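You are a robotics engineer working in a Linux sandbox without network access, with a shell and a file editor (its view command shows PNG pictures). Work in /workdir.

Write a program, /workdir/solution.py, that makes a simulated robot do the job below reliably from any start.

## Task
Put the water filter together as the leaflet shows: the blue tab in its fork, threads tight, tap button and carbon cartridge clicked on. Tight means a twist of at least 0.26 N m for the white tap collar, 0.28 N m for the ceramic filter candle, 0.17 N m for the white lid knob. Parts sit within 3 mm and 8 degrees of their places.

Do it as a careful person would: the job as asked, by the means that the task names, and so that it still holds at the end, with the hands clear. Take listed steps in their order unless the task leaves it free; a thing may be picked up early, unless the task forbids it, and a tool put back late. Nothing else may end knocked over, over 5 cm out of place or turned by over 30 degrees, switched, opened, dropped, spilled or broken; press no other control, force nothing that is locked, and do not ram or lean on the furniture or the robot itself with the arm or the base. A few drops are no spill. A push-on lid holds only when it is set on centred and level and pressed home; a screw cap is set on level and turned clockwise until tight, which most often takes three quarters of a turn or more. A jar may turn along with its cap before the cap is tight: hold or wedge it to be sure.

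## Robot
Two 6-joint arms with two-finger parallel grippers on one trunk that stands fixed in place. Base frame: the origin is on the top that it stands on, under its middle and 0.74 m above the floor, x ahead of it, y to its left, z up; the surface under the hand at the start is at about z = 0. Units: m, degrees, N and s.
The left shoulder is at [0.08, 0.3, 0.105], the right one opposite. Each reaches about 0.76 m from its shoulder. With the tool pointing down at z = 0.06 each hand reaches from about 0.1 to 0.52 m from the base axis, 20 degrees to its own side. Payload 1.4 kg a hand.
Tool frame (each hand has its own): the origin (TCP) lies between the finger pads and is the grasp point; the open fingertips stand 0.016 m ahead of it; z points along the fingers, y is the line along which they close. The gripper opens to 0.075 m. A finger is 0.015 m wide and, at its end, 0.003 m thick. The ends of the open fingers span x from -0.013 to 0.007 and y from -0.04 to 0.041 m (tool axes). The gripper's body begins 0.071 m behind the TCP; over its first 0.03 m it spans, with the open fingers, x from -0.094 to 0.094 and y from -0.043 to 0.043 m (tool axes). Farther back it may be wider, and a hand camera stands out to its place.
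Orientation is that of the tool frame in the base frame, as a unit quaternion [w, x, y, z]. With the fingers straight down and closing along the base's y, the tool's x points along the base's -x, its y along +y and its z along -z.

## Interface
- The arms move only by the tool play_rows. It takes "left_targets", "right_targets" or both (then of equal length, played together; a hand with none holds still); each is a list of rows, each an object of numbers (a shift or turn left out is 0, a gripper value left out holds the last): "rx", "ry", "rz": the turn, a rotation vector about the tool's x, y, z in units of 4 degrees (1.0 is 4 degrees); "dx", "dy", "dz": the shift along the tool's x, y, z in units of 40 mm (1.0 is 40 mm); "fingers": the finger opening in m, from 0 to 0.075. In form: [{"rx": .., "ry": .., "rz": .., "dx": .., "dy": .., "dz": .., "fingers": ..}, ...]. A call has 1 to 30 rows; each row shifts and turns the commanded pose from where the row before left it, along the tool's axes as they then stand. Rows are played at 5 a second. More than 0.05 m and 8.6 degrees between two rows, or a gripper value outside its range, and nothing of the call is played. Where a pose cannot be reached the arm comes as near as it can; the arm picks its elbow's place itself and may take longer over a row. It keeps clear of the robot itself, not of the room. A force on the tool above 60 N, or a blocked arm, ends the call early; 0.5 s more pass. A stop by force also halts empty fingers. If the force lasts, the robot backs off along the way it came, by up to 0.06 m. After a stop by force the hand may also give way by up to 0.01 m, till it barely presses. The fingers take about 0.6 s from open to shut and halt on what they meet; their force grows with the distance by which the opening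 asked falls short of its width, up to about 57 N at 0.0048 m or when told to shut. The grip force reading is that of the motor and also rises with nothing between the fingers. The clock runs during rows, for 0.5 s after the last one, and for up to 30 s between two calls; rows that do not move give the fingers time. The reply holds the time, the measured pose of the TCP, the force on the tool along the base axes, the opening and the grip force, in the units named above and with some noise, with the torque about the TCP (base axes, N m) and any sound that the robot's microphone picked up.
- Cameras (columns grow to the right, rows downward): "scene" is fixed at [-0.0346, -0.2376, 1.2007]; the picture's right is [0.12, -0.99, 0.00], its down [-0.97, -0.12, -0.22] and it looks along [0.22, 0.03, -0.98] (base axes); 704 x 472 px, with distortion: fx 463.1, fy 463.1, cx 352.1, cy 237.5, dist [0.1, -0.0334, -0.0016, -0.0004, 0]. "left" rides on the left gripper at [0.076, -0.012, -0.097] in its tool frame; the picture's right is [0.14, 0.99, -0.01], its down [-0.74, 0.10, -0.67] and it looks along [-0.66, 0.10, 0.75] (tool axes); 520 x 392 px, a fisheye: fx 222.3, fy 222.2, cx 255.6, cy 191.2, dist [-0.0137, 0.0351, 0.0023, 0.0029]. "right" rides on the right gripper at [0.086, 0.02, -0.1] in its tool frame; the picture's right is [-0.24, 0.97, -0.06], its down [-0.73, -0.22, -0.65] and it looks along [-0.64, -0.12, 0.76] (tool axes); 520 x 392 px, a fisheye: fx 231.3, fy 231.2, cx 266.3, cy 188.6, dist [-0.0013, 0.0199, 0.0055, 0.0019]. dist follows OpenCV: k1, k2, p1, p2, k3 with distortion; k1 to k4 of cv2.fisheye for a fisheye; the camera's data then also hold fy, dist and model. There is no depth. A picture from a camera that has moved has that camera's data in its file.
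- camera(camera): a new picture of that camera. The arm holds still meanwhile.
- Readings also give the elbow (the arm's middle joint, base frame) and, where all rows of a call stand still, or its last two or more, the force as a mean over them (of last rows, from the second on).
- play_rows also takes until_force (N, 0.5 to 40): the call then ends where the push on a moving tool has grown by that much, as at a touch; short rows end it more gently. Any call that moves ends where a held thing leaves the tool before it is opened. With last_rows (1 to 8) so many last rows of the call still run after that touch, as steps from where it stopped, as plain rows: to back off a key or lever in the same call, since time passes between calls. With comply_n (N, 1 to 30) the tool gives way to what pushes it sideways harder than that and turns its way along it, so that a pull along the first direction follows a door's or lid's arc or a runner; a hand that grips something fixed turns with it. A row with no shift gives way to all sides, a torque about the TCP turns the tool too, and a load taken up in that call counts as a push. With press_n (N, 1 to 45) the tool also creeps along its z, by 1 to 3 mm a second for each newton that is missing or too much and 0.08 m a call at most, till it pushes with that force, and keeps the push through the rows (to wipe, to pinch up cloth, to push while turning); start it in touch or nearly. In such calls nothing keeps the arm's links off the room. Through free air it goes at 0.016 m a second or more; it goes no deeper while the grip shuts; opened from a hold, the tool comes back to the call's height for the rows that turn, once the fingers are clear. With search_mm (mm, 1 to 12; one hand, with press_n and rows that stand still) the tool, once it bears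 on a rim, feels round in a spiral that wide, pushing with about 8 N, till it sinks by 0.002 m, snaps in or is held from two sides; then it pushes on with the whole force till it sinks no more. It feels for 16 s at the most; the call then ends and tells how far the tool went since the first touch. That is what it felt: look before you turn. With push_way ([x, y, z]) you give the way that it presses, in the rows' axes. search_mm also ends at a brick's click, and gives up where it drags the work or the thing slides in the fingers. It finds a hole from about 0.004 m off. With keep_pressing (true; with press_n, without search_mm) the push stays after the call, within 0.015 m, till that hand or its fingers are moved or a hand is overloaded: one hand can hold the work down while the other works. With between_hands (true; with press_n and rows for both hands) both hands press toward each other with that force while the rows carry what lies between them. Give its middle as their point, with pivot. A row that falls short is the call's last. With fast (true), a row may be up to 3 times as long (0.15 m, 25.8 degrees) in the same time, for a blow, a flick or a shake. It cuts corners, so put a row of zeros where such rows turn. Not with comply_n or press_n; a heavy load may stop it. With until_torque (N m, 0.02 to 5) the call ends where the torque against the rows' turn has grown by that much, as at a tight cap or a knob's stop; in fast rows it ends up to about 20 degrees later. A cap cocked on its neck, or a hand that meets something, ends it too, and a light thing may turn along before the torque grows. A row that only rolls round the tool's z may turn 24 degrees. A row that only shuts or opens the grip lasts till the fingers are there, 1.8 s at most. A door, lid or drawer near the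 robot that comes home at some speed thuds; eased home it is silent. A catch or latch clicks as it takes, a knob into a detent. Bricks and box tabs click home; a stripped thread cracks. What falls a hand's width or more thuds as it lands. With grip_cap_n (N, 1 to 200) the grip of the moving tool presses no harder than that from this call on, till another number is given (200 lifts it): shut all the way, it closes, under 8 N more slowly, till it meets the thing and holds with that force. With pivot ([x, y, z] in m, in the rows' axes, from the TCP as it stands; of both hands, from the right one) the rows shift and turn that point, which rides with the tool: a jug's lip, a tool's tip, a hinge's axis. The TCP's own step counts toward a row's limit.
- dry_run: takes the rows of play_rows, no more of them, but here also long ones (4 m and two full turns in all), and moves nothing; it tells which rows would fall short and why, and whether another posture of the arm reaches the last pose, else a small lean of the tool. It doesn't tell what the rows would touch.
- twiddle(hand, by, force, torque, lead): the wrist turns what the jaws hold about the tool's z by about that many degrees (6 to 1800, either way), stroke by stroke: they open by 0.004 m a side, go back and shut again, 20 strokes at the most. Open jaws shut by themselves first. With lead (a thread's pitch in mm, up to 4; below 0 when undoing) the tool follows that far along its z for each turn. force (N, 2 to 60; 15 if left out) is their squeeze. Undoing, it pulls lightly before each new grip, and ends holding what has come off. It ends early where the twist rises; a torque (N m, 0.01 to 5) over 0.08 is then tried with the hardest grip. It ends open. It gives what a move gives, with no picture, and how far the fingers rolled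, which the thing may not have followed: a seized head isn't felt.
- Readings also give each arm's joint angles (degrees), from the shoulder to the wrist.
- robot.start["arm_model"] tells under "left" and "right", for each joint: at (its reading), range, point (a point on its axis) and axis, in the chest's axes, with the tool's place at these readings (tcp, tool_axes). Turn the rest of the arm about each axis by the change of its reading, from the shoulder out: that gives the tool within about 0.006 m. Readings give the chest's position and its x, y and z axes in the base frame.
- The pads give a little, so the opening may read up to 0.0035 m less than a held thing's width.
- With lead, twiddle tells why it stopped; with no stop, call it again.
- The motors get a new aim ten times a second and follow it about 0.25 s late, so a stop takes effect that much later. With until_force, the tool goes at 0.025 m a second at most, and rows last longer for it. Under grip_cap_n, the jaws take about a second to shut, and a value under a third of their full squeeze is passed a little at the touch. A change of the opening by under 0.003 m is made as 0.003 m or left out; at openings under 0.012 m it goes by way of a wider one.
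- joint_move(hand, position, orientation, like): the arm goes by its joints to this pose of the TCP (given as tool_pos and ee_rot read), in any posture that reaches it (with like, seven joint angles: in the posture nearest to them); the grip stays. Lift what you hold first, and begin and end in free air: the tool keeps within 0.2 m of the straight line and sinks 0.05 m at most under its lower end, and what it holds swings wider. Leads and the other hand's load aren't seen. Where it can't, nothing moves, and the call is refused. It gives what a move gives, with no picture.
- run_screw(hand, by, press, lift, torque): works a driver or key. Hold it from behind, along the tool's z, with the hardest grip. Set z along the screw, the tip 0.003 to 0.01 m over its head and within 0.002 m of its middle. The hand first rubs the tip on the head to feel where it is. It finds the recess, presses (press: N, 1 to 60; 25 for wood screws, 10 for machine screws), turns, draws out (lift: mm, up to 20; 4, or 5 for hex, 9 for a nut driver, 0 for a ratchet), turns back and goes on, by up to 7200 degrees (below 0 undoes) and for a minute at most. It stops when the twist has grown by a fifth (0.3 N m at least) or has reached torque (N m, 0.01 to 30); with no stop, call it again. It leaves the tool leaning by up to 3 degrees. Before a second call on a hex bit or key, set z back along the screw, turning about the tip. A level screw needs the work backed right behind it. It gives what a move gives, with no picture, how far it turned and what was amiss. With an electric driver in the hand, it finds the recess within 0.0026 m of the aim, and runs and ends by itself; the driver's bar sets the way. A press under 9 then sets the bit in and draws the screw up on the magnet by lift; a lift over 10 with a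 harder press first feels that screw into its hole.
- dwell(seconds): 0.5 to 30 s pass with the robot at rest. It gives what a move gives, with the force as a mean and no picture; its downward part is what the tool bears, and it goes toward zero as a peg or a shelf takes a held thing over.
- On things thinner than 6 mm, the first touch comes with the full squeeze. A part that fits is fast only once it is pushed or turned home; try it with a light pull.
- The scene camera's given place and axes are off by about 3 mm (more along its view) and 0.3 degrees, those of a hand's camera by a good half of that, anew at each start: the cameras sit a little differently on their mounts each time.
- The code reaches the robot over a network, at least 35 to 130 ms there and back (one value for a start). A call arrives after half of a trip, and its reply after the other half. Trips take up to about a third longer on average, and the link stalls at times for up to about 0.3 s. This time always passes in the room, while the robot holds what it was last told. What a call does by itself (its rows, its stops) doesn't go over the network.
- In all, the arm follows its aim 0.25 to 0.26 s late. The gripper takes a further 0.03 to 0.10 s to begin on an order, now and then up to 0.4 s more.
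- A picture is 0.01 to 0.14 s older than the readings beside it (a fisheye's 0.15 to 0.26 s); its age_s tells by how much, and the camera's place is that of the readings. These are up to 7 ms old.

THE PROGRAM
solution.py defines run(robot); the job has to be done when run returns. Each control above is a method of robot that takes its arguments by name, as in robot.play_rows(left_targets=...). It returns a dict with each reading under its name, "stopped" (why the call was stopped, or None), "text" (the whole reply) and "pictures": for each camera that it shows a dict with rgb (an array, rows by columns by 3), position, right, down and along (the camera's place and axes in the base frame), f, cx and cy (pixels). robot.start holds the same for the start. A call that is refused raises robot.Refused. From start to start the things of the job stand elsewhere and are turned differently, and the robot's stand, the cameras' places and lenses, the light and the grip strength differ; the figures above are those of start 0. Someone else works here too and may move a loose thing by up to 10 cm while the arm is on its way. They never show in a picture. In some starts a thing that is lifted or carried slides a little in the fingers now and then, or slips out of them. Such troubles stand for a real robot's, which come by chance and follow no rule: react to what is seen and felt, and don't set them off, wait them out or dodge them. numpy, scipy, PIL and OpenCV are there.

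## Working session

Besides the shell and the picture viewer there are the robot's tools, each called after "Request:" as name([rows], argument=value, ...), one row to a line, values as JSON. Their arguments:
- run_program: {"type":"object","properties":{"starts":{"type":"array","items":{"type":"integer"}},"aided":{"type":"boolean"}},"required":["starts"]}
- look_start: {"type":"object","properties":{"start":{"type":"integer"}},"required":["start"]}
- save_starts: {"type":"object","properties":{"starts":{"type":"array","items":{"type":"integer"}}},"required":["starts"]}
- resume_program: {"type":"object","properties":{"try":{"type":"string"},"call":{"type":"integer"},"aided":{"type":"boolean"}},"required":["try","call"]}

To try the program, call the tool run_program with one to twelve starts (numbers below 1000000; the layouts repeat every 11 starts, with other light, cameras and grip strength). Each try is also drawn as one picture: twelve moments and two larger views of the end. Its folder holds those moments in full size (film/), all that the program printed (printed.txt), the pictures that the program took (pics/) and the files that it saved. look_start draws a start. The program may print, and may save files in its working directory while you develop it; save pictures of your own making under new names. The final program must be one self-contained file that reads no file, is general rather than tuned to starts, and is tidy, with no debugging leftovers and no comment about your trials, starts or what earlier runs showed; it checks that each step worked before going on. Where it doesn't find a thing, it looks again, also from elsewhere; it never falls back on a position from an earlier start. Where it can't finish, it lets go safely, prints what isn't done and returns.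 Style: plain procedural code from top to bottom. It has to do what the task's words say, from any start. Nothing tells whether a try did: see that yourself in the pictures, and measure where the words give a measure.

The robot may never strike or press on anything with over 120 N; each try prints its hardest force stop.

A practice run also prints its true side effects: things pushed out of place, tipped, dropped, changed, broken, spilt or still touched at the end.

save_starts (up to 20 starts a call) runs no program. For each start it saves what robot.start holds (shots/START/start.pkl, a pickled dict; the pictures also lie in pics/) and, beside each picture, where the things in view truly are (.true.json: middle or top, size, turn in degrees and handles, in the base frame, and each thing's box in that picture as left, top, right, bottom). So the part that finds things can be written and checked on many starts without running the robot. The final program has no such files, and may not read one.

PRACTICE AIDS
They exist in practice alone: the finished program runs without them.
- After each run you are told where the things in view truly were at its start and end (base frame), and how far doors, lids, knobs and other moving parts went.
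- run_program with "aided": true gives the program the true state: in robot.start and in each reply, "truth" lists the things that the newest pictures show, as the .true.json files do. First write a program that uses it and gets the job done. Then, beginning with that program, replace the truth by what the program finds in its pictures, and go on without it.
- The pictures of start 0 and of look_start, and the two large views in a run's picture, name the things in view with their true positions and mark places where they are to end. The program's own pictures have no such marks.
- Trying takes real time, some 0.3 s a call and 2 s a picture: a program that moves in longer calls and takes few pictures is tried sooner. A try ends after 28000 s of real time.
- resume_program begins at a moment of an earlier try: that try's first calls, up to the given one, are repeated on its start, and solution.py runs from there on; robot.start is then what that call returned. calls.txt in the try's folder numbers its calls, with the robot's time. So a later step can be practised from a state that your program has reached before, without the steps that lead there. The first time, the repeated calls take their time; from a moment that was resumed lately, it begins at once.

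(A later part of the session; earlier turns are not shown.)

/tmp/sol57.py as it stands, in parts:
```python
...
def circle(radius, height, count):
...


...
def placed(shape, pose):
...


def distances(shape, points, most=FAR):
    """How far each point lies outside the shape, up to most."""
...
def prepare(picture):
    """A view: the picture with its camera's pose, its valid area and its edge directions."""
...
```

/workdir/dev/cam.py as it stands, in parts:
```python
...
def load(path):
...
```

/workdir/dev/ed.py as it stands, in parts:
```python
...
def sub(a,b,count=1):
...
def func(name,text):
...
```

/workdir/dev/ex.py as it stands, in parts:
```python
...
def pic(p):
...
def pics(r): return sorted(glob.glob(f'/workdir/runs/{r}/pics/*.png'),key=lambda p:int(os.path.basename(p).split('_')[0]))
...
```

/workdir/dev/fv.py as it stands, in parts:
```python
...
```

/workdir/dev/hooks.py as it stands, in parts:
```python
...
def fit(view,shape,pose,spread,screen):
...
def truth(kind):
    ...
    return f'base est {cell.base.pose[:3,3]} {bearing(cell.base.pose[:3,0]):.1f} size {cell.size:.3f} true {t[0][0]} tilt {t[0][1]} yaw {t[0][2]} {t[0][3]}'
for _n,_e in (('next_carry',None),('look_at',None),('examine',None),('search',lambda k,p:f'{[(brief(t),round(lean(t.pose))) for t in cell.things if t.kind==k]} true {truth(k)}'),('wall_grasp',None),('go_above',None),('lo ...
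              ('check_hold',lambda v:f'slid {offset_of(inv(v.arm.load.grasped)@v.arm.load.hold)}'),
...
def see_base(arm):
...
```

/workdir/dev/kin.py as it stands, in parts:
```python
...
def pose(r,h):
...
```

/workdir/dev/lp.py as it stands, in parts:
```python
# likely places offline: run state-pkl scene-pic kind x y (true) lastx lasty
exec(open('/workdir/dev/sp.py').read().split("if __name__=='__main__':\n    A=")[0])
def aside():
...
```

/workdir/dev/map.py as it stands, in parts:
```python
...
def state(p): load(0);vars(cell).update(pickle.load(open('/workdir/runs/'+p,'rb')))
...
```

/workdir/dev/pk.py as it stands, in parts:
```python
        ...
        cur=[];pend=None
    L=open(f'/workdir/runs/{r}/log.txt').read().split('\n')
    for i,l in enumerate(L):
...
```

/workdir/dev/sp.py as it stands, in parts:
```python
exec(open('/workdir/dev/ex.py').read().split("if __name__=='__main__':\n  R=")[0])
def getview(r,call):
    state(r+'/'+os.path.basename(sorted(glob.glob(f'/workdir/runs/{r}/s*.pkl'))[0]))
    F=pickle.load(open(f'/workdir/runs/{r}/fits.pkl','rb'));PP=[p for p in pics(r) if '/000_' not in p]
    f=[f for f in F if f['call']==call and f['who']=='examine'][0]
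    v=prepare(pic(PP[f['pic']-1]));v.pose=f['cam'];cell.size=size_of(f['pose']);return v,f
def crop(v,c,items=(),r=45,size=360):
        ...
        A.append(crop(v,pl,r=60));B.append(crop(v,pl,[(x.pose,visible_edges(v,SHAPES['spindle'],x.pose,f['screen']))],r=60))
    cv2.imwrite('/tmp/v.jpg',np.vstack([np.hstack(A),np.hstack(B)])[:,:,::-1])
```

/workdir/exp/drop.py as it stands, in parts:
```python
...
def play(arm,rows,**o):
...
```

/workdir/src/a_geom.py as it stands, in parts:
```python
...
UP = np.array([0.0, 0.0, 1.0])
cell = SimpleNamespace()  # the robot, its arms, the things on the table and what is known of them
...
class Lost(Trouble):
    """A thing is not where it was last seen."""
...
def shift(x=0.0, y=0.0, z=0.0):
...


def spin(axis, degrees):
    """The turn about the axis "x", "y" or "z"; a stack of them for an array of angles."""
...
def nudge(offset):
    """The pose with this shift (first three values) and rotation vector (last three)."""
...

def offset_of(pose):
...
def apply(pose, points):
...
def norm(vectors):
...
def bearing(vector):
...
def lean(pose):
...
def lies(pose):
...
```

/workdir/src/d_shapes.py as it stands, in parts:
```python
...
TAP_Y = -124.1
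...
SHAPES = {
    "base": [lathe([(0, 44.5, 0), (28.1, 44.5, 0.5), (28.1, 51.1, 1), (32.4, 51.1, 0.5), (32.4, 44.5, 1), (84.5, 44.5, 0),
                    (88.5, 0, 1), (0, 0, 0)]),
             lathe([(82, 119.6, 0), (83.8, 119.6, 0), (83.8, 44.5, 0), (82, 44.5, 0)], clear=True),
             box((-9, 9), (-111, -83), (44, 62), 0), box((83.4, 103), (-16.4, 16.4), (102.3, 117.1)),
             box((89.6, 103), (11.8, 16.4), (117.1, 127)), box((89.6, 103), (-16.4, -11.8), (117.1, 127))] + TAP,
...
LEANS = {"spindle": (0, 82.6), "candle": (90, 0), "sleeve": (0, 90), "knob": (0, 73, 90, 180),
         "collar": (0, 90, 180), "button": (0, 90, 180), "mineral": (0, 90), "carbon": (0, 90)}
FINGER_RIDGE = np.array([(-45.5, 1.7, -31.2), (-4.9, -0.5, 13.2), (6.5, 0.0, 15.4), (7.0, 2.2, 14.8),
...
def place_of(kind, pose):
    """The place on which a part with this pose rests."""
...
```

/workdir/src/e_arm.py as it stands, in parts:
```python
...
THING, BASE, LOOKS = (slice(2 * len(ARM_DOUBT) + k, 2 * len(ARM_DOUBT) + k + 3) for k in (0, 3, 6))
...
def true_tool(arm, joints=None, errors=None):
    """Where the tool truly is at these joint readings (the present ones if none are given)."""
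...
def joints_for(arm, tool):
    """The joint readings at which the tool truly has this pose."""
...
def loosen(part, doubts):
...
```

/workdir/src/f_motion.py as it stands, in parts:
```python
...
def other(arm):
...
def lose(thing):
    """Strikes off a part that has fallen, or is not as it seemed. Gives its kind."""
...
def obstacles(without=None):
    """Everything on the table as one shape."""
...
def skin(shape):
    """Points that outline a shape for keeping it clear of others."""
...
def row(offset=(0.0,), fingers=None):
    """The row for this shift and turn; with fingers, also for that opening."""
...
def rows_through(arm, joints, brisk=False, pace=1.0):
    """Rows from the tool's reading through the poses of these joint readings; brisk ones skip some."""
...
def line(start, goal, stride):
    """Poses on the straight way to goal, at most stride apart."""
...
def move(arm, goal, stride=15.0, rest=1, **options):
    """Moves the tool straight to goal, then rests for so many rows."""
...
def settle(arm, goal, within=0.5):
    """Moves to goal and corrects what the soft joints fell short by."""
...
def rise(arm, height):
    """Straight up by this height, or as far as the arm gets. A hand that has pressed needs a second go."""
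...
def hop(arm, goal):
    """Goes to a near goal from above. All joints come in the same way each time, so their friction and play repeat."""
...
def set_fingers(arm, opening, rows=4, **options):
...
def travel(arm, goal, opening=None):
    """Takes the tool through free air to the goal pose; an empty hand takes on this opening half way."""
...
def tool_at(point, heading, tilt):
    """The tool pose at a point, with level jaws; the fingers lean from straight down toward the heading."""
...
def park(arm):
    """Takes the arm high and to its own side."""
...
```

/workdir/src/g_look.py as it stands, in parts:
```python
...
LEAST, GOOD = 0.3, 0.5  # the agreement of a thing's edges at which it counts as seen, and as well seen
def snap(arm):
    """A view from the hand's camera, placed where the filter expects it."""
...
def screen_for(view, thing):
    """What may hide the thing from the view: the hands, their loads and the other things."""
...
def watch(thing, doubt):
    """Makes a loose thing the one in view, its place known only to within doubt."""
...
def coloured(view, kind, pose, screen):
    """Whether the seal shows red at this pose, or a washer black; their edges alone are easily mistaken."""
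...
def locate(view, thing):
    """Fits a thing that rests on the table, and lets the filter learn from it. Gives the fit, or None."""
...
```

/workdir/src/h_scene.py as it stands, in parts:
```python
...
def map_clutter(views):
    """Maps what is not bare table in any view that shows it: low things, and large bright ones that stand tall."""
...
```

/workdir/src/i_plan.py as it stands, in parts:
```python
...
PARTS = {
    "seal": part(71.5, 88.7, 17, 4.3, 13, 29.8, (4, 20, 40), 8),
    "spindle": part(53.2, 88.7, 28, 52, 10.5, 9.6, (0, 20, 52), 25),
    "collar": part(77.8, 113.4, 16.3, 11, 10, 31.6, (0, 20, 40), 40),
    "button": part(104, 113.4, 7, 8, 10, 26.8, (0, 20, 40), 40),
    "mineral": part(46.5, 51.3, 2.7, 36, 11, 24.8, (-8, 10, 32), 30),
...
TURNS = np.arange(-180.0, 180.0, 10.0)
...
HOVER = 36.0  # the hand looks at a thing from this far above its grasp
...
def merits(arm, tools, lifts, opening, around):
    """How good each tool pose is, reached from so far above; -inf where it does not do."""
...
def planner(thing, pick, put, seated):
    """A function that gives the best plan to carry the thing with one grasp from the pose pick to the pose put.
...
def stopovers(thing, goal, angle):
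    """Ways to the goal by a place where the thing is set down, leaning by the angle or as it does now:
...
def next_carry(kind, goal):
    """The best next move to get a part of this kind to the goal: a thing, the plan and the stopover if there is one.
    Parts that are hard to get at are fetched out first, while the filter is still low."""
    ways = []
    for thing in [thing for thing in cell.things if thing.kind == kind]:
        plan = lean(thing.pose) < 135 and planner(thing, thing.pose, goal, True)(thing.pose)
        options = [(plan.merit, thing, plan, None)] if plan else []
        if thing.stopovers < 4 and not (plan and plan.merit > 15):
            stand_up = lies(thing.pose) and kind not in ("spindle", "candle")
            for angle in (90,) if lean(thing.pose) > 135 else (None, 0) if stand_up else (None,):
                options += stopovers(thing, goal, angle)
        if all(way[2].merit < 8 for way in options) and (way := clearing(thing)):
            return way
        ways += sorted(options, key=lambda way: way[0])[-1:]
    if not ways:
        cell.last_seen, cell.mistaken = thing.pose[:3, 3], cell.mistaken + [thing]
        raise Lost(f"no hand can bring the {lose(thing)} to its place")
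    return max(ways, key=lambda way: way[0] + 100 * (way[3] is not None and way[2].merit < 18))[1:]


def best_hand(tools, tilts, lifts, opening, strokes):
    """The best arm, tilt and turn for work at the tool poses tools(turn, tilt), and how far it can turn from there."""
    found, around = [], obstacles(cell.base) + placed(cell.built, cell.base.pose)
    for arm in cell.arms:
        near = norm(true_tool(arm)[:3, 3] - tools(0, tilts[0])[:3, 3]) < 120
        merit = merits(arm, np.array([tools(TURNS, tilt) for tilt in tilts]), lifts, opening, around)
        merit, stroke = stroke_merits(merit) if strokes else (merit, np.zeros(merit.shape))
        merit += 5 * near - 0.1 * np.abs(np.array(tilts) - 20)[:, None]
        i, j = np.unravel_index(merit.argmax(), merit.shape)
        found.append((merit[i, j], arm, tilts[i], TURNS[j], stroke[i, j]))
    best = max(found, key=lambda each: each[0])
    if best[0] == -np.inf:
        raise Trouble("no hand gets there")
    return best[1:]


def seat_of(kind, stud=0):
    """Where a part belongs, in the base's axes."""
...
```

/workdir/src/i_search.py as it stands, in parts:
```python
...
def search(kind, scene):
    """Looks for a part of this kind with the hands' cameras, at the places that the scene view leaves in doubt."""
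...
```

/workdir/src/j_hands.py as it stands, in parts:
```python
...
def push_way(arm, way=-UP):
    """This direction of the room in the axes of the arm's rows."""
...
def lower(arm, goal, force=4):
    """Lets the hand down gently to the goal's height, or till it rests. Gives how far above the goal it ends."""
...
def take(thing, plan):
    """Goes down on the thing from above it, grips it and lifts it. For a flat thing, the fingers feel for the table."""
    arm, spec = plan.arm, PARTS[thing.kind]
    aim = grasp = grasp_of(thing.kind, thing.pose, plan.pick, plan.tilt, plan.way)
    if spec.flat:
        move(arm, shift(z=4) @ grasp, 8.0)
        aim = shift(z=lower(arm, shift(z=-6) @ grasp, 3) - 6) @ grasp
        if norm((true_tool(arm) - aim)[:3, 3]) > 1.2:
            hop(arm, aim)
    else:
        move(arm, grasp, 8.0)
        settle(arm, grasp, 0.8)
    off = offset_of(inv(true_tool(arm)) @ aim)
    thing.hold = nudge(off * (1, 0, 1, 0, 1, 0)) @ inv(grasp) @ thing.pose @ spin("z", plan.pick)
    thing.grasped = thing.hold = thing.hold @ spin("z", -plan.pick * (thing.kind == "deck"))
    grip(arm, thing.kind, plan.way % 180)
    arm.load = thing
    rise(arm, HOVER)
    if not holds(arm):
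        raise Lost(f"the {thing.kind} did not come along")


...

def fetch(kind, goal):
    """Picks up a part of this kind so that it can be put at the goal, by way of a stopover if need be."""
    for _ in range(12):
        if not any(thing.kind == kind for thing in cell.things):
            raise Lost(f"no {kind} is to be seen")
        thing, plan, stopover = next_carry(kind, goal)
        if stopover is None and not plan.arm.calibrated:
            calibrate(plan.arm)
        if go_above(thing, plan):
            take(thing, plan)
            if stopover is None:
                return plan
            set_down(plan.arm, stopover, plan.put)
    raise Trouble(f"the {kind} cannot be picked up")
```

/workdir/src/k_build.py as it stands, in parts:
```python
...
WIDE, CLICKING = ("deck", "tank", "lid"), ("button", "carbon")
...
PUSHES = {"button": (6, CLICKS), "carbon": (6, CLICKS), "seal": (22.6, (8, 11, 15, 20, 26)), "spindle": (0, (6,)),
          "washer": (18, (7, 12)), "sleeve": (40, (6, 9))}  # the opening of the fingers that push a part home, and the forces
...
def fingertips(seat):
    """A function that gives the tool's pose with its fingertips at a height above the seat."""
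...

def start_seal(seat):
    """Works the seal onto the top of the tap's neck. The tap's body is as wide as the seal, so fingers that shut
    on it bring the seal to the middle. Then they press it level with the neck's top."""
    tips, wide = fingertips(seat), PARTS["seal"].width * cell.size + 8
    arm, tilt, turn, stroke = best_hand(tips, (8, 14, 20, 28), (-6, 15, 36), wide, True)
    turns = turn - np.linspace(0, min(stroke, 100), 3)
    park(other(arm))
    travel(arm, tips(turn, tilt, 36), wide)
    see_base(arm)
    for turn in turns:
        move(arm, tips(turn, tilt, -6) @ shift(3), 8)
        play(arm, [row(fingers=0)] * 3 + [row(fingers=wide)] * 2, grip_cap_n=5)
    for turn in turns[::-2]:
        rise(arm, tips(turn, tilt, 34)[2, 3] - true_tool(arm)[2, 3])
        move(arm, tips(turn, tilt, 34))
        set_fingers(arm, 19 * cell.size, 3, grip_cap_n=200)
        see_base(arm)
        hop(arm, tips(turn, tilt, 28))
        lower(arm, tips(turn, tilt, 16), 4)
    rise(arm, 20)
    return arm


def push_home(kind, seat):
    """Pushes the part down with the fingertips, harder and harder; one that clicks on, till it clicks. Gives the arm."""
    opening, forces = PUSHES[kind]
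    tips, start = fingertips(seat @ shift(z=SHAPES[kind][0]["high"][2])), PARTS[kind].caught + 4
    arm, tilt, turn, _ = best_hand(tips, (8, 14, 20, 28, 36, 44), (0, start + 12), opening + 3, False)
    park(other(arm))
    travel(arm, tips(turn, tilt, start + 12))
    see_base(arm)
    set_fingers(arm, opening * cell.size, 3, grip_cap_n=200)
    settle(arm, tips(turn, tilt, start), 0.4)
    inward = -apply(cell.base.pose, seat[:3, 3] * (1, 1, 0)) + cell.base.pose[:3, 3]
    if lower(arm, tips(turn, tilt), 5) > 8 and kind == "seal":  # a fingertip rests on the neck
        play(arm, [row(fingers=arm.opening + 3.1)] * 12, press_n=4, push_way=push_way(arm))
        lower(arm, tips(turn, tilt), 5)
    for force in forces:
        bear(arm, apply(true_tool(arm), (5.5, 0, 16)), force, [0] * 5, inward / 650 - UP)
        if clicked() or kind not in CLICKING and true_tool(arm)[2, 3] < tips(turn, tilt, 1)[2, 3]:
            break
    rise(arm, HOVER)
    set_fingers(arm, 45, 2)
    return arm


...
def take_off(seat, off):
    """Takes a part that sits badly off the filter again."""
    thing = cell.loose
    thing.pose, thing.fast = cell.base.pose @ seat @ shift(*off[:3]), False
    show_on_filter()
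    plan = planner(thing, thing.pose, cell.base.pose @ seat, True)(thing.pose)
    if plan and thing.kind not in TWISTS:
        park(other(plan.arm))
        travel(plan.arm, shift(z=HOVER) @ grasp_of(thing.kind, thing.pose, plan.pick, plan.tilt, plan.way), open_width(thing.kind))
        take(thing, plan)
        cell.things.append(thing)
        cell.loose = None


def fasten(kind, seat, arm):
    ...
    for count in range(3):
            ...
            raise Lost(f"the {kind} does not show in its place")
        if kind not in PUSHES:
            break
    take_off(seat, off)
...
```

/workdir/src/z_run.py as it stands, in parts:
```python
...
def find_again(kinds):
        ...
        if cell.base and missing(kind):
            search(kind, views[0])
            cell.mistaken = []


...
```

```bash
cd /workdir && sed -n 3,200p runs/062_start1/log.txt | grep -v "examine\|look_at\|truth\|every row\|barred" | sed 's/array//g; s/  */ /g'| cut -c1-150 | head -64
```

```text
[5|10] === STEP 0 ('seal', 0)
[5|10] next_carry seal [277.9 -74.8 69.9] -> (seal[ 398. -518. 0.] plan(right w0 t20 -30>130 sFalse m33) None)
[16|50] calibrate right -> None base est [399.2 -77.6 -3.8] -91.8 size 0.989 true [375. -85. 55.] tilt 0 yaw -92.0 [-0.009, 0.12]
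[21|56] go_above seal[ 399. -523. -4.] plan(right w0 t20 -30>130 sFalse m33) -> True
[24|62] lower right [ 397. -521.3 6.8] 3 -> 4.9 F[0.1 0.4 4.7] T[-0.09, 0.08, -0.04] o45.0 z11.7
[26|66] grip right seal 0 -> None F[-0.3 0.3 2.2] T[-0.03, 0.06, -0.03] o17.2 z11.7
[29|73] check_hold view -> fit(0.75 v0.8 l1) slid [ 0.4 -0.4 0.5 -0.2 -0.6 -0. ]
[29|73] off_seat right [ 0. -124.1 71.5] -> [-1.2 -0.2 32.4 -0.4 -0.7 0.3]
[31|75] check_hold view -> fit(0.70 v0.9 l0) slid [ 0.3 -0.4 0.5 -0.1 -0.6 -0. ]
[31|75] off_seat right [ 0. -124.1 71.5] -> [ 0.9 0.7 23.6 -0.4 0.1 -0. ]
[33|77] check_hold view -> fit(0.67 v1.1 l0) slid [ 0.3 -0.5 0.6 -0. -0.1 -0. ]
[33|77] off_seat right [ 0. -124.1 71.5] -> [-0.4 -0.6 20.8 0.1 0.3 -0. ]
[35|80] check_hold view -> fit(0.71 v1.0 l0) slid [ 0.4 -0.5 0.6 -0.2 -0.1 -0. ]
[35|80] off_seat right [ 0. -124.1 71.5] -> [-0.3 -0.2 21.5 0.1 0.2 0. ]
[37|86] lower right [273.8 -74.5 83.7] 2 -> 17.7 F[-0.6 -0.5 3.9] T[-0.06, 0.04, -0.01] o17.2 z101.4
[40|91] KEPT p0.pkl
[40|91] best_hand fn (8 14 20 28) (-6 15 36) 37.6 True -> (right 28 -180.0 120.0)
[55|133] lower right [273.4 -72.7 99.3] 4 -> 1.5 F[-0.5 0.4 5. ] T[-0.04, 0.06, 0.03] o18.7 z100.9
[62|145] lower right [276. -75.8 99.3] 4 -> 1.5 F[-0.8 -1.1 5.5] T[-0.02, 0.02, -0.01] o18.7 z100.8
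[63|146] best_hand fn (8 14 20 28 36 44) (0 33) 25.6 False -> (right 20 140.0 0.0)
[70|156] lower right [275.8 -73.4 88.2] 5 -> -0.0 F[0.2 0.1 2.6] T[-0.02, 0.09, -0.03] o22.9 z88.2
[71|158] bear 8 0 moved [ 0. -0.4 -0.9] [-0.2 -0.1 -0.1] F[-1.1 -0.9 7.1] T[0.01, 0.1, -0.01] o22.9 z87.4 
[74|160] seat_check right seal [ 0. -124.1 71.5] -> None
[74|160] best_hand fn (20 32 44 56 68) (0) 45 True -> (right 20 -170.0 120.0)
[76|163] seat_check right seal [ 0. -124.1 71.5] -> None
[78|168] seat_check right seal [ 0. -124.1 71.5] -> [ -3.2 -0.4 8.9 28.4 -15.8 -0. ]
[78|168] best_hand fn (8 14 20 28) (-6 15 36) 37.5 True -> (right 28 -180.0 120.0)
[93|212] lower right [273. -72.7 99.3] 4 -> 3.2 F[-0.6 0.6 5.9] T[-0.02, 0.0, 0.02] o19.2 z102.5
[101|225] lower right [275.4 -75.7 99.2] 4 -> 1.8 F[-0.8 -1.6 5.9] T[-0.06, 0.08, -0.01] o19.2 z101.0
[102|226] best_hand fn (8 14 20 28 36 44) (0 33) 25.6 False -> (right 20 140.0 0.0)
[110|238] lower right [275.2 -73.2 88.1] 5 -> 0.3 F[-0.4 -0.4 6.1] T[-0.02, 0.08, 0.03] o22.4 z88.5
[111|239] bear 8 0 moved [-0.2 -0.3 -1. ] [-0.3 0. -0.1] F[-1. -1.6 7.6] T[0.01, 0.14, 0.03] o22.4 z87.5 
[114|242] seat_check right seal [ 0. -124.1 71.5] -> None
[114|242] best_hand fn (20 32 44 56 68) (0) 45 True -> (right 20 -160.0 120.0)
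[115|242] >> heard: thud | heard=thud
[116|245] seat_check right seal [ 0. -124.1 71.5] -> None
[118|251] seat_check right seal [ 0. -124.1 71.5] -> None
seal: the seal does not show in its place
[125|264] survey (base) -> (view) missing []
[125|264] best_hand fn (20 32 44 56 68) (0) 45 True -> (right 20 -160.0 120.0)
[128|275] seat_check right seal [ 0. -124.1 71.5] -> None
[130|281] seat_check right seal [ 0. -124.1 71.5] -> None
[133|290] survey (base seal) -> (view) missing []
[133|290] next_carry seal [275.2 -73.2 66.7] -> (seal[227. -50. -4.] plan(left w0 t20 -30>50 sFalse m32) None)
[144|310] calibrate left -> None base est [400.6 -78. -5. ] -91.8 size 0.991 true [374. -85. 55.] tilt 0 yaw -92.0 [-0.009, 0.12]
[147|314] go_above seal[227. -51. -5.] plan(left w0 t20 -30>50 sFalse m32) -> True
[150|320] lower left [224.6 -49.7 6.1] 3 -> 5.1 F[-0.9 1. 4.8] T[-0.05, 0.05, -0.02] o46.0 z11.2
[151|322] grip left seal 0 -> None F[-0.6 0.4 5.6] T[-0.07, 0.07, 0.02] o17.4 z11.4
[154|325] check_hold view -> fit(0.68 v0.8 l1) slid [-0.1 0.1 -0.5 0.3 -1.2 0. ]
[154|325] off_seat left [ 0. -124.1 71.5] -> [-2. 1.9 30.5 0.6 -1.2 0.1]
[156|328] check_hold view -> fit(0.66 v0.7 l1) slid [-0.3 0. -0.4 0.1 -0.8 0. ]
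[156|328] off_seat left [ 0. -124.1 71.5] -> [ 0.6 0. 22.3 0.1 0.6 0.2]
[158|334] lower left [276. -73.3 83.3] 2 -> 17.2 F[-0. -0.2 2.8] T[-0.02, 0.0, 0.03] o17.4 z100.5
[161|339] KEPT p0.pkl
[161|339] best_hand fn (8 14 20 28) (-6 15 36) 37.6 True -> (left 28 90.0 90.0)
[176|367] lower left [277.1 -71.5 98.1] 4 -> 1.9 F[ 0.8 -1.2 5.3] T[0.05, -0.04, 0.0] o19.2 z100.0
[183|380] lower left [274.3 -74.1 98.1] 4 -> 5.8 F[ 0.3 -0.6 4.2] T[0.01, 0.01, 0.02] o19.2 z103.9
[184|381] best_hand fn (8 14 20 28 36 44) (0 33) 25.6 False -> (left 20 30.0 0.0)
[192|393] lower left [276.9 -74. 87.1] 5 -> 9.2 F[ 0.7 -1.4 6.1] T[0.0, 0.02, 0.05] o22.4 z96.3
[194|398] lower left [276.9 -74. 87.1] 5 -> 8.0 F[ 0.1 -0.1 5.8] T[-0.02, 0.04, 0.01] o25.2 z95.0
[195|400] bear 8 0 moved [-0.2 0.2 -0.4] [ 0.5 -0. -0. ] F[-1.6 2.2 7. ] T[-0.09, 0.07, -0.03] o25.2 z94.6 
[196|401] bear 11 0 moved [ 0.8 0.3 -0.6] [ 0.1 0.1 -0. ] F[-1.5 2.1 10. ] T[-0.15, 0.06, -0.04] o25.2 z94.0 [-0. 1. 0. 1. 1. -0.]
[197|403] bear 15 0 moved [ 0.8 0.9 -0.8] [ 0.1 -0. 0.2] F[-2. 1.9 13.5] T[-0.12, 0.07, -0.04] o25.2 z93.2 [-0. 1. 1. 1. 2. -1.]
[198|404] bear 20 0 moved [ 0.1 -0. -0.8] [ 0.2 0. -0.1] F[-2.5 2.1 18. ] T[-0.2, 0.13, -0.02] o25.5 z92.4 [-0. 1. 1. 1. 2. -1.]
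```

```bash
cd /workdir && sed -n 3,300p runs/062_start1/log.txt | grep -v "examine\|look_at\|truth\|every row\|barred" | sed 's/array//g; s/  */ /g'| cut -c1-130 | sed -n 65,84p; python3 dev/fv.py 062_start1 40 118; cat > dev/pv.py <<'E'
# raw crops round the tap (or a base-frame point) for calls: run c0 c1 [x y z r]
exec(open('/workdir/dev/sp.py').read().split("if __name__=='__main__':\n    A=")[0])
r,c0,c1=sys.argv[1],int(sys.argv[2]),int(sys.argv[3]);pt=[float(x) for x in sys.argv[4:]] or [0,TAP_Y,85,45]
F=pickle.load(open(f'/workdir/runs/{r}/fits.pkl','rb'));PP=[p for p in pics(r) if '/000_' not in p];I=[];done=set()
for f in F:
    if c0<=f['call']<=c1 and f['who']=='locate' and f['shape'][0]['id'][0] in('base','deck','lid') and f['pic'] not in done:
        done.add(f['pic']);v=prepare(pic(PP[f['pic']-1]));v.pose=f['cam'];im=crop(v,apply(f['found'].pose,pt[:3]),r=pt[3],size=250);cv2.putText(im,str(f['call']),(2,14),0,0.5,(255,255,0),1);I.append(im)
I=I[:24];I+=[I[0]*0]*(-len(I)%6)
cv2.imwrite('/tmp/v.jpg',np.vstack([np.hstack(I[k:k+6]) for k in range(0,len(I),6)])[:,:,::-1])
E
python3 dev/pv.py 062_start1 40 260
```

```text
[199|406] bear 26 0 moved [-0.1 0.8 -2. ] [ 0.1 0.1 -0.1] F[-3.4 1.9 23.4] T[-0.26, 0.16, -0.08] o25.5 z90.4 [-0. 2. 1. 1. 3. -1.]
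[202|408] seat_check left seal [ 0. -124.1 71.5] -> None
[202|408] best_hand fn (20 32 44 56 68) (0) 45 True -> (left 20 90.0 110.0)
[204|412] seat_check left seal [ 0. -124.1 71.5] -> [ 2.8 -2.5 9.9 34.3 8.5 0. ]
[206|417] seat_check left seal [ 0. -124.1 71.5] -> None
[206|417] best_hand fn (8 14 20 28) (-6 15 36) 37.6 True -> (left 28 90.0 90.0)
[221|460] lower left [276.9 -72. 98.2] 4 -> 1.5 F[-0.8 1.6 4.8] T[-0.04, -0.07, 0.04] o18.7 z99.7
[228|472] lower left [274.1 -74.5 98.2] 4 -> 5.1 F[-0.2 -0.6 5.3] T[-0.08, -0.02, -0.03] o19.0 z103.3
[229|473] best_hand fn (8 14 20 28 36 44) (0 33) 25.6 False -> (left 20 30.0 0.0)
[237|484] lower left [276.7 -74.2 87.1] 5 -> 1.6 F[ 0. -0.1 5.9] T[0.02, 0.08, 0.01] o22.9 z88.6
[238|486] bear 8 0 moved [ 1.3 0.9 -0.7] [0.1 0.1 0.2] F[-1. 0.5 7.3] T[0.0, 0.06, -0.02] o22.9 z88.0 
[241|488] seat_check left seal [ 0. -124.1 71.5] -> None
[241|488] best_hand fn (20 32 44 56 68) (0) 45 True -> (left 20 90.0 110.0)
[243|492] seat_check left seal [ 0. -124.1 71.5] -> [ 2.9 -2.6 10.4 33.5 7.1 0. ]
[245|498] seat_check left seal [ 0. -124.1 71.5] -> None
[245|498] best_hand fn (8 14 20 28) (-6 15 36) 37.6 True -> (left 28 90.0 90.0)
[260|532] lower left [276.6 -71.7 98.2] 4 -> 2.2 F[-0.3 0.7 5.1] T[0.0, -0.1, 0.03] o19.2 z100.4
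[267|544] lower left [273.8 -73.9 98.2] 4 -> 2.0 F[-0.4 -0.6 5.7] T[0.05, 0.02, 0.01] o19.2 z100.2
[268|545] best_hand fn (8 14 20 28 36 44) (0 33) 25.6 False -> (left 20 30.0 0.0)
[275|556] lower left [276.6 -73.4 87.1] 5 -> -3.9 F[ 1. -1.6 2.5] T[0.07, -0.01, 0.03] o22.4 z83.2
```

View /tmp/v.jpg

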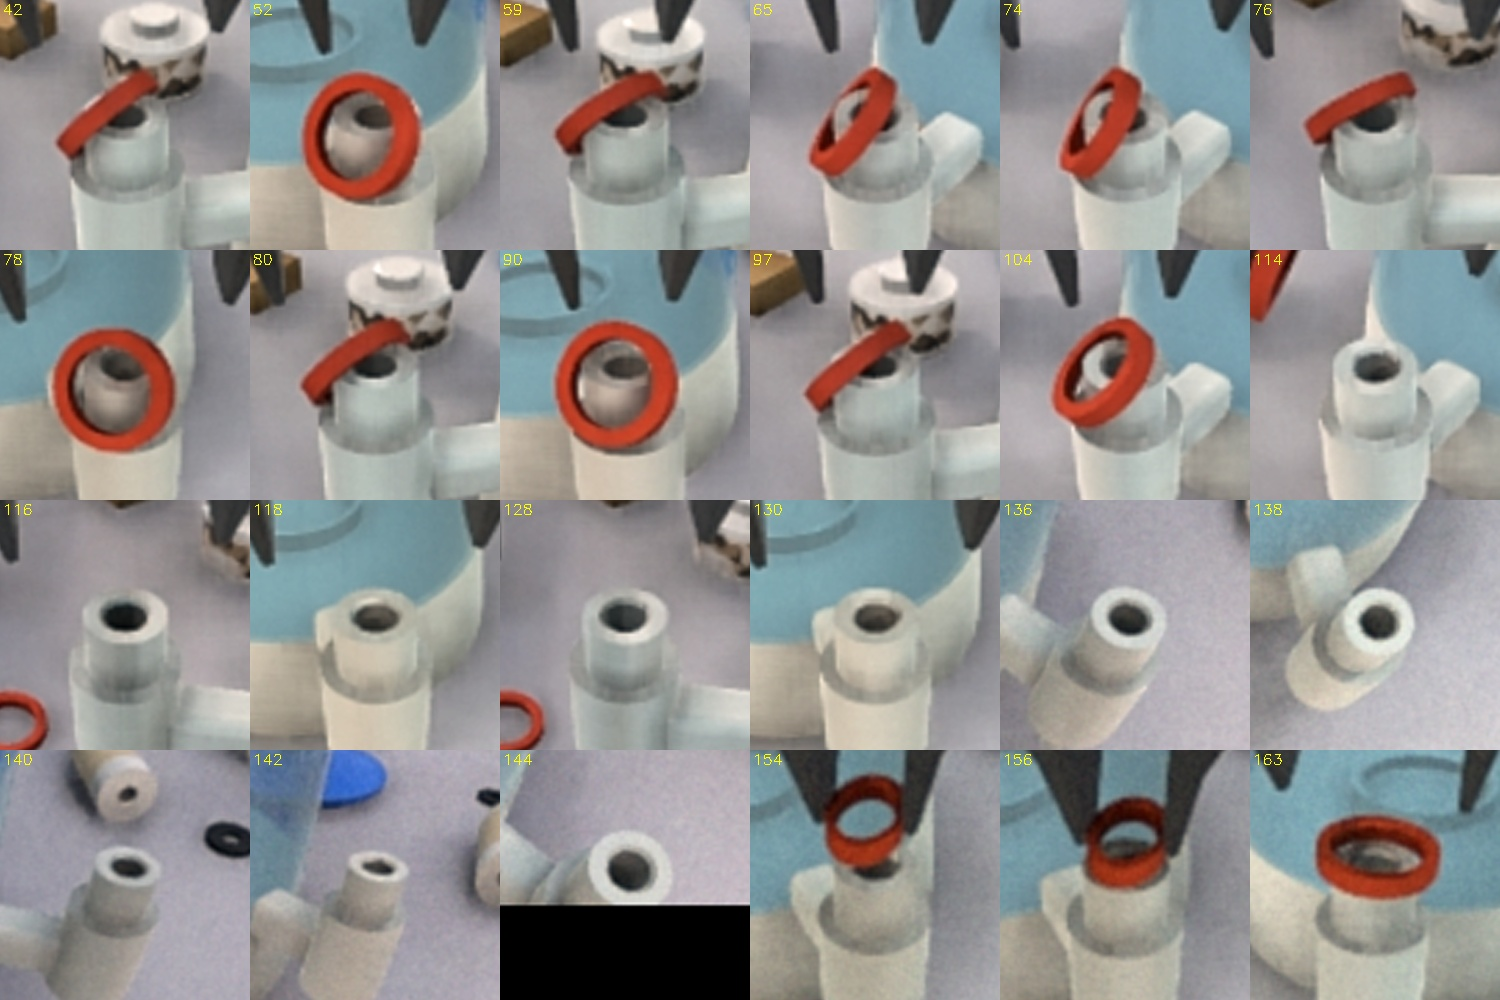

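```bash
cd /workdir && ls exp; cat > /tmp/e3.py <<'E'
exec(open('/workdir/dev/sp.py').read().split("if __name__=='__main__':\n    A=")[0])
I=[]
for r in sorted(os.listdir('runs')):
    if r[:3]<'051' or not os.path.exists(f'runs/{r}/fits.pkl'): continue
    L=open(f'runs/{r}/log.txt').read().split('\n');cs=[(i,int(l[1:].split('|')[0])) for i,l in enumerate(L) if 'KEPT p0' in l]
    if not cs: continue
    F=pickle.load(open(f'/workdir/runs/{r}/fits.pkl','rb'));PP=[p for p in pics(r) if '/000_' not in p]
    for i,c in cs:
        res=[l.split('->')[1].strip() for l in L[i:] if 'seat_check' in l and 'seal' in l][:1];ok=res and res[0]!='None' and abs(float(res[0].strip('[]').split()[2]))<2.4
        done=[];row_=[]
        for f in F:
            if f['call']>c and f['who']=='locate' and f['pic'] not in done and len(done)<3:
                done.append(f['pic']);v=prepare(pic(PP[f['pic']-1]));v.pose=f['cam'];row_.append(crop(v,apply(f['found'].pose,(0,TAP_Y,86)),r=36,size=125))
        im=np.hstack(row_);cv2.putText(im,f'{r[:3]}_{r[9:]} {ok}',(2,12),0,0.45,(255,255,0),1);I.append(im)
I=I[-36:];I+=[I[0]*0]*(-len(I)%4)
cv2.imwrite('/tmp/v.jpg',np.vstack([np.hstack(I[k:k+4]) for k in range(0,len(I),4)])[:,:,::-1])
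E
python3 /tmp/e3.py
```

```text
common.py
drop.py
e1.py
e10.py
e11.py
e12.py
e2.py
e20.py
e21.py
e22.py
e23.py
e24.py
e25.py
e26.py
e27.py
e28.py
e29.py
e3.py
e30.py
e31.py
e32.py
e33.py
e34.py
e35.py
e36.py
e37.py
e38.py
e4.py
e5.py
e6.py
e7.py
e8.py
e9.py
full.py
```

View /tmp/v.jpg

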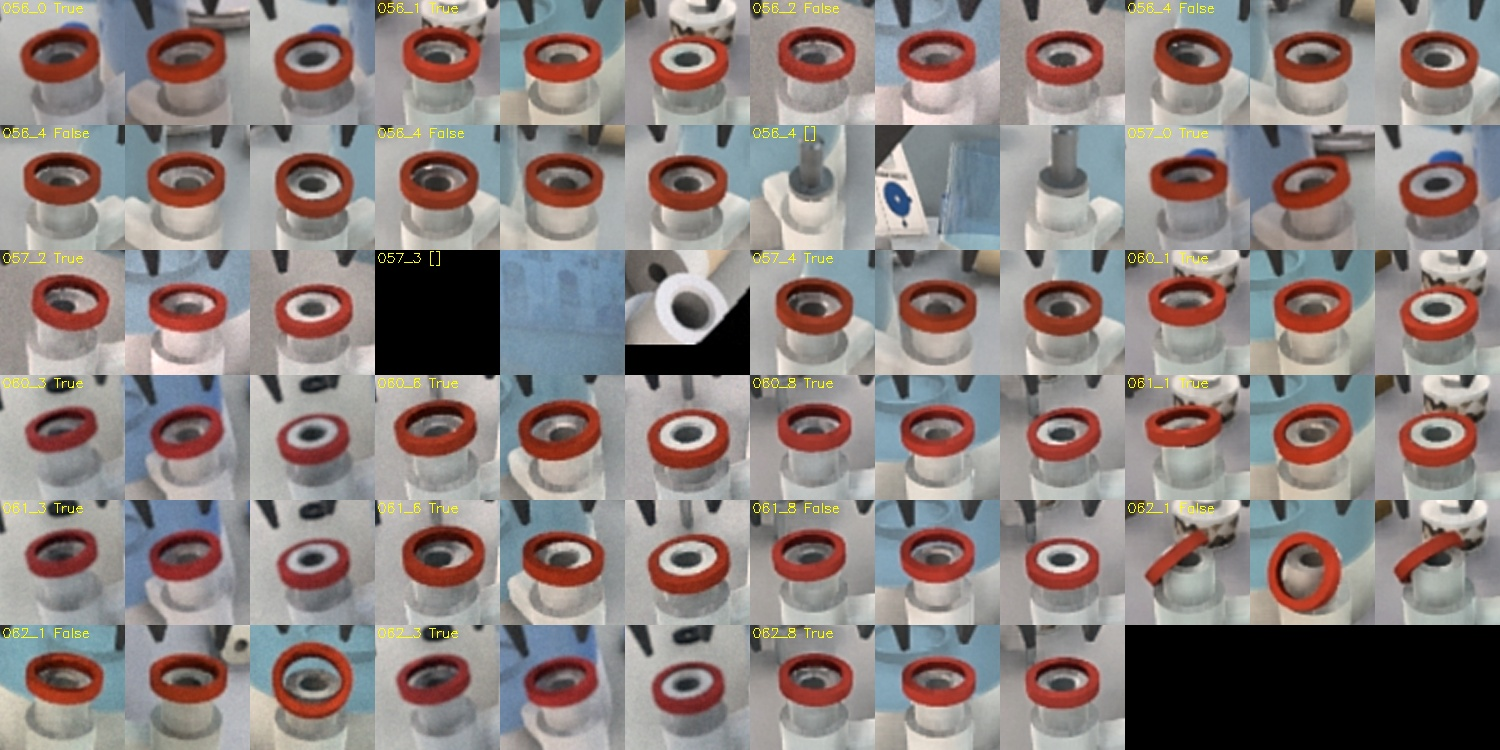

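```bash
cd /workdir && cat > /tmp/e4.py <<'E'
exec(open('/workdir/dev/sp.py').read().split("if __name__=='__main__':\n    A=")[0])
r='062_start1';state(r+'/p0.pkl');F=pickle.load(open(f'/workdir/runs/{r}/fits.pkl','rb'));PP=[p for p in pics(r) if '/000_' not in p];done=set();seat=seat_of('seal');I=[]
for f in F:
    if (40<=f['call']<=104 or 163<=f['call']<=275) and f['who']=='locate' and f['pic'] not in done:
        done.add(f['pic']);v=prepare(pic(PP[f['pic']-1]));v.pose=f['cam'];B=f['found'].pose;scr=f['screen']+placed(SHAPES['base'],B)
        starts=[shift(z=h) for h in(0,9,18)]+[spin("z", t) @ shift(4.5, 0, 14) @ spin("y", 35) @ spin("z", -t) for t in TURNS[::4]]
        L=[fit(v,SHAPES['seal'],B@seat@s,np.array([1.4,1.4,4,9,9,0.01]),scr) for s in starts];L=[(x.score*coloured(v,'seal',x.pose,scr),i,x) for i,x in enumerate(L)];s,i,x=max(L,key=lambda x:x[0])
        o=offset_of(inv(B@seat)@x.pose);a=bearing(np.array([o[4],-o[3]]));print(f['call'],i,round(s,2),'tilt',norm(o[3:5]).round(),'dir',a.round(),'off',(spin('z',-a)[:3,:3]@o[:3]).round(1))
E
python3 /tmp/e4.py
```

```text
42 4 0.6 tilt 48.0 dir -132.0 off [ 5.  -0.3 14.1]
52 11 0.96 tilt 51.0 dir -155.0 off [ 3.2 -0.9 11.1]
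59 3 0.59 tilt 47.0 dir -149.0 off [ 5.1 -0.4 13.2]
65 4 0.7 tilt 52.0 dir -147.0 off [ 4.2  0.4 12.9]
74 4 0.73 tilt 55.0 dir -143.0 off [ 4.8  0.3 12.9]
76 5 0.65 tilt 36.0 dir -126.0 off [ 3.3 -0.1 14.2]
78 3 0.96 tilt 41.0 dir -137.0 off [ 4.1 -1.3 11.3]
80 5 0.59 tilt 36.0 dir -118.0 off [ 3.7 -0.3 14.7]
90 3 0.97 tilt 51.0 dir -142.0 off [ 3.   0.  12.3]
97 4 0.63 tilt 47.0 dir -132.0 off [ 4.8 -0.4 13.9]
104 3 0.85 tilt 40.0 dir -140.0 off [ 4.6 -0.5 12.8]
163 7 0.83 tilt 3.0 dir 7.0 off [ 0.3  0.6 16.9]
173 11 0.8 tilt 3.0 dir 61.0 off [ 0.  -0.1 17.2]
180 7 0.95 tilt 32.0 dir -71.0 off [ 0.2 -0.6 17.2]
186 6 0.92 tilt 40.0 dir -89.0 off [ 1.3  0.6 12.7]
202 6 0.78 tilt 59.0 dir -58.0 off [ 4.9  0.  12.8]
204 5 0.95 tilt 42.0 dir -87.0 off [ 2.9  3.1 11. ]
206 5 0.53 tilt 43.0 dir -77.0 off [ 3.7 -1.  14.6]
208 7 0.94 tilt 54.0 dir -57.0 off [ 3.8  0.7 11.6]
218 0 0.0 tilt 1.0 dir 21.0 off [ 0.1  0.1 -4.5]
225 6 0.94 tilt 49.0 dir -70.0 off [ 5.   1.3 12.2]
231 7 0.8 tilt 55.0 dir -51.0 off [ 4.6  0.8 11.9]
241 6 0.79 tilt 57.0 dir -59.0 off [ 4.8  0.3 12.8]
243 4 0.95 tilt 40.0 dir -93.0 off [ 2.2  3.3 10.6]
245 5 0.5 tilt 43.0 dir -77.0 off [ 3.1 -0.5 13.7]
247 7 0.95 tilt 54.0 dir -58.0 off [ 4.   0.5 12.1]
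257 0 0.0 tilt 1.0 dir 32.0 off [ 0.2  0.1 -4.8]
264 0 0.0 tilt 12.0 dir 115.0 off [ 0.1 -0.3 -2.6]
270 0 0.0 tilt 9.0 dir -130.0 off [-0.2 -0.3 -1.5]
```

```bash
cd /workdir && cat > /tmp/ed1.py <<'E'
exec(open('/workdir/dev/ed.py').read())
func('seat_check','''def seat_fit(view, kind, seat):
    """How far the part sits off its seat, as a shift and a turn; None if it shows neither there nor stuck above it."""
    screen, best, most = screen_for(view, cell.base) + placed(cell.built, cell.base.pose), None, LEAST
    spread = np.array([1.0, 1.0, 3, 1.5, 1.5, 3 if kind == "deck" else 0.01] if kind in WIDE else [0.7, 0.7, 4, 3, 3, 0.01])
    guesses = [shift(z=height) for height in np.arange(0, PARTS[kind].caught + 3, 9)]
    guesses += [spin("z", turn) @ shift(4.5, 0, 13) @ spin("y", 48) @ spin("z", -turn) for turn in TURNS[::4] if kind == "seal"]
    for number, guess in enumerate(guesses):
        found = fit(view, SHAPES[kind], cell.base.pose @ seat @ guess, spread * (2, 2, 1, 3, 3, 1) ** np.sign(number), screen)
        if found.score - 0.08 * (number > 0) > most and coloured(view, kind, found.pose, screen):
            best, most = offset_of(inv(cell.base.pose @ seat) @ found.pose), found.score - 0.08 * (number > 0)
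    return best


def seat_check(arm, kind, seat):
    loosen(BASE, (1.5, 1.5, 1))
    view = snap(arm)
    locate(view, cell.base)
    return seat_fit(view, kind, seat)


def askew(off):
    return off is not None and norm(off[3:5]) > 28
''')
func('start_seal','''def start_seal(seat):
    """Works the seal onto the top of the tap's neck. The tap's body is as wide as the seal, so fingers that shut
    on it bring the seal to the middle. Then they press it level with the neck's top."""
    tips, wide = fingertips(seat), PARTS["seal"].width * cell.size + 8
    arm, tilt, turn, stroke = best_hand(tips, (8, 14, 20, 28), (-6, 15, 36), wide, True)
    turns = turn - np.linspace(0, min(stroke, 100), 3)
    park(other(arm))
    travel(arm, tips(turn, tilt, 36), wide)
    if askew(seat_fit(see_base(arm), "seal", seat)):
        return
    for turn in turns:
        move(arm, tips(turn, tilt, -6) @ shift(3), 8)
        play(arm, [row(fingers=0)] * 3 + [row(fingers=wide)] * 2, grip_cap_n=5)
    for turn in turns[::-2]:
        rise(arm, tips(turn, tilt, 34)[2, 3] - true_tool(arm)[2, 3])
        move(arm, tips(turn, tilt, 34))
        set_fingers(arm, 19 * cell.size, 3, grip_cap_n=200)
        if askew(seat_fit(see_base(arm), "seal", seat)):
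            break
        hop(arm, tips(turn, tilt, 28))
        lower(arm, tips(turn, tilt, 16), 4)
    rise(arm, 20)
''')
sub('''    travel(arm, tips(turn, tilt, start + 12))
    see_base(arm)
''','''    travel(arm, tips(turn, tilt, start + 12))
    if askew(seat_fit(see_base(arm), kind, seat)):
        return arm
''')
sub('''        if kind not in PUSHES:
            break''','''        if kind not in PUSHES or askew(off):
            break''')
sub('''cell.base.pose @ seat @ shift(*off[:3]), False''','''cell.base.pose @ seat @ nudge([*off[:3], *off[3:] * 42 / max(norm(off[3:]), 42)]), False''')
sub('''    if spec.flat:
        move(arm, shift(z=4) @ grasp, 8.0)''','''    if spec.flat and thing is not cell.loose:
        move(arm, shift(z=4) @ grasp, 8.0)''')
sub('''        move(arm, grasp, 8.0)
        settle(arm, grasp, 0.8)''','''        move(arm, grasp, 8.0)
        settle(arm, grasp @ shift(z=2 * spec.flat), 0.8)''')
sub('''            search(kind, views[0])
            cell.mistaken = []''','''            search(kind, views[0])
            map_clutter(views)
            cell.mistaken = []''')
sub('''    if not ways:
        cell.last_seen, cell.mistaken = thing.pose[:3, 3], cell.mistaken + [thing]
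        raise Lost(f"no hand can bring the {lose(thing)} to its place")
''','''    if not ways:
        return thing, None, None
''')
sub('''a thing, the plan and the stopover if there is one.''','''a thing, and the plan and the stopover if there are any.''')
sub('''        if stopover is None and not plan.arm.calibrated:''','''        if not plan:
            drag(thing)
            raise Lost(f"the {lose(thing)} lay where no hand could grip it")
        if stopover is None and not plan.arm.calibrated:''')
sub('''def best_hand(''','''def best_drag(thing):
    """The best way to drag a small part into the open with shut fingers on its top: the arm, the tool's pose
    against the part's place, and the shift; or None."""
    around, points, place = obstacles(thing), apply(thing.pose, skin(thing.shape)), place_of(thing.kind, thing.pose)
    hands = np.concatenate([tool_at((points[:, 2].max() - place[2] - 3) * UP, TURNS[::2], tilt) @ spin("z", roll) @ shift(-4, 0, -16)
                            for tilt in (5, 20, 35, 50, 65) for roll in (0, -45, 45, -90, 90)])

    def room(way):
        across = 0.5 * abs(way @ thing.pose[:3, 2]) * PARTS[thing.kind].flat  # a ring on its edge is tipped over
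        nearer = -0.1 * max(norm(place + way - arm.foot[:3, 3]) for arm in cell.arms)
        return sum(distances(around, points + share * way).min() for share in (0.15, 0.3, 0.5, 1)) + across + nearer

    found = []
    for way in sorted(circle(55, 0, 24), key=room)[-9:]:
        for arm in cell.arms:
            merit = np.min([merits(arm, shift(*place + share * way) @ hands, (2, 20), 0, around) for share in (0, 0.5, 1)], 0)
            merit += 0.15 * room(way) - 8 * hands[:, 2, 2]
            found.append((merit.max(), arm, hands[merit.argmax()], way))
    merit, *best = max(found, key=lambda each: each[0])
    return best if merit > -np.inf and thing.shape[0]["high"][0] < 60 else None


def best_hand(''')
sub('''def fetch(''','''def drag(thing):
    """Drags a part out of a corner, if the fingertips get there."""
    cell.last_seen, cell.mistaken = place_of(thing.kind, thing.pose), cell.mistaken + [thing]
    if not (plan := best_drag(thing)):
        return
    arm, hand, way = plan
    park(other(arm))
    travel(arm, shift(*place_of(thing.kind, thing.pose) + 20 * UP) @ hand, 0)
    watch(thing, 5)
    if locate(snap(arm), thing):
        start = shift(*place_of(thing.kind, thing.pose)) @ hand
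        settle(arm, shift(z=12) @ start, 1)
        lower(arm, shift(z=-6) @ start, 2)
        path = joints_for(arm, line(true_tool(arm), shift(*way) @ true_tool(arm), 3.0))
        play(arm, rows_through(arm, path), press_n=2, push_way=push_way(arm))
        rise(arm, HOVER)


def fetch(''')
sub('''"mineral": (0, 90), "carbon": (0, 90)}''','''"mineral": (0, 90), "carbon": (0, 90), "seal": (0, 90), "washer": (0, 90)}''')
sub('''        plan = lean(thing.pose) < 135 and planner(''','''        if lies(thing.pose) and PARTS[kind].flat:
            continue
        plan = lean(thing.pose) < 135 and planner(''')
sub('''            for angle in (90,) if lean(thing.pose) > 135 else (None, 0) if stand_up else (None,):
                options += stopovers(thing, goal, angle)
''','''            for angle in (90,) if lean(thing.pose) > 135 else (None, 0) if stand_up else (None,):
                options += stopovers(thing, goal, angle)
''')
sub("('wall_grasp',None),","('wall_grasp',None),('best_drag',None),('drag',lambda t:truth(t.kind)),('take_off',None),")
E
python3 /tmp/ed1.py; cat dev/mc.py
```

```text
# Monte Carlo: a part in a given rest at random places; can it be fetched?
exec(open('/workdir/dev/diag.py').read().split("\nif __name__")[0])
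def pose_at(t,angle,rng,touch):
    others=obstacles(t)
    while True:
        place=np.array([rng.uniform(100,520),rng.uniform(-450,450),cell.errors[TABLE]]);turn=rng.uniform(0,360)
        def gap(p): return distances([dict(b,guarded=False) for b in others],apply(resting(t.kind,p,turn,angle),skin(t.shape))).min()
        if gap(place)<8 or not cell.bare[tuple(((place[:2]-MAP[0,0,:2])/PITCH).astype(int))]: continue
        if not touch: return resting(t.kind,place,turn,angle)
        d=np.array([-np.sin(np.radians(turn)),np.cos(np.radians(turn)),0])
        for k in range(50):
            place=place+2*d
            if gap(place)<2.5: return resting(t.kind,place,turn,angle)
if __name__=='__main__':
  touch=int(sys.argv[1]);N=int(sys.argv[2])
  for spec in sys.argv[3:]:
    kind,angle=spec.split(':');out=[];t0=time.time()
    for i in range(N):
        rng=np.random.default_rng(i);at(i%11,kind);same=[t for t in cell.things if t.kind==kind];t=same[0]
        t.pose=pose_at(t,float(angle),rng,touch);xy=footprint(t)[0]
        for x in same[1:]: cell.things.remove(x)
        o=''
        try:
            for _ in range(6):
                it,p,stop=next_carry(kind,cell.base.pose@seat_of(kind,0));o+=(it.kind[:3]+'.' if it is not t else '')+tag(p)
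                if stop is None: break
                o+=f'>{lean(stop):.0f}>';it.pose=stop;it.stopovers+=1
        except Trouble:
            G={'clut':cell.clutter,'stand':STAND,**{x.kind:placed(x.shape,x.pose) for x in cell.things if x is not t}}
            o+=f'FAIL{i}'+str(xy.round().astype(int).tolist()).replace(' ','')+min(G,key=lambda k:distances(G[k],apply(t.pose,skin(t.shape)),200.).min())
        out.append(o)
    print(spec,f'{time.time()-t0:.0f}s',' '.join(out),flush=True)
```

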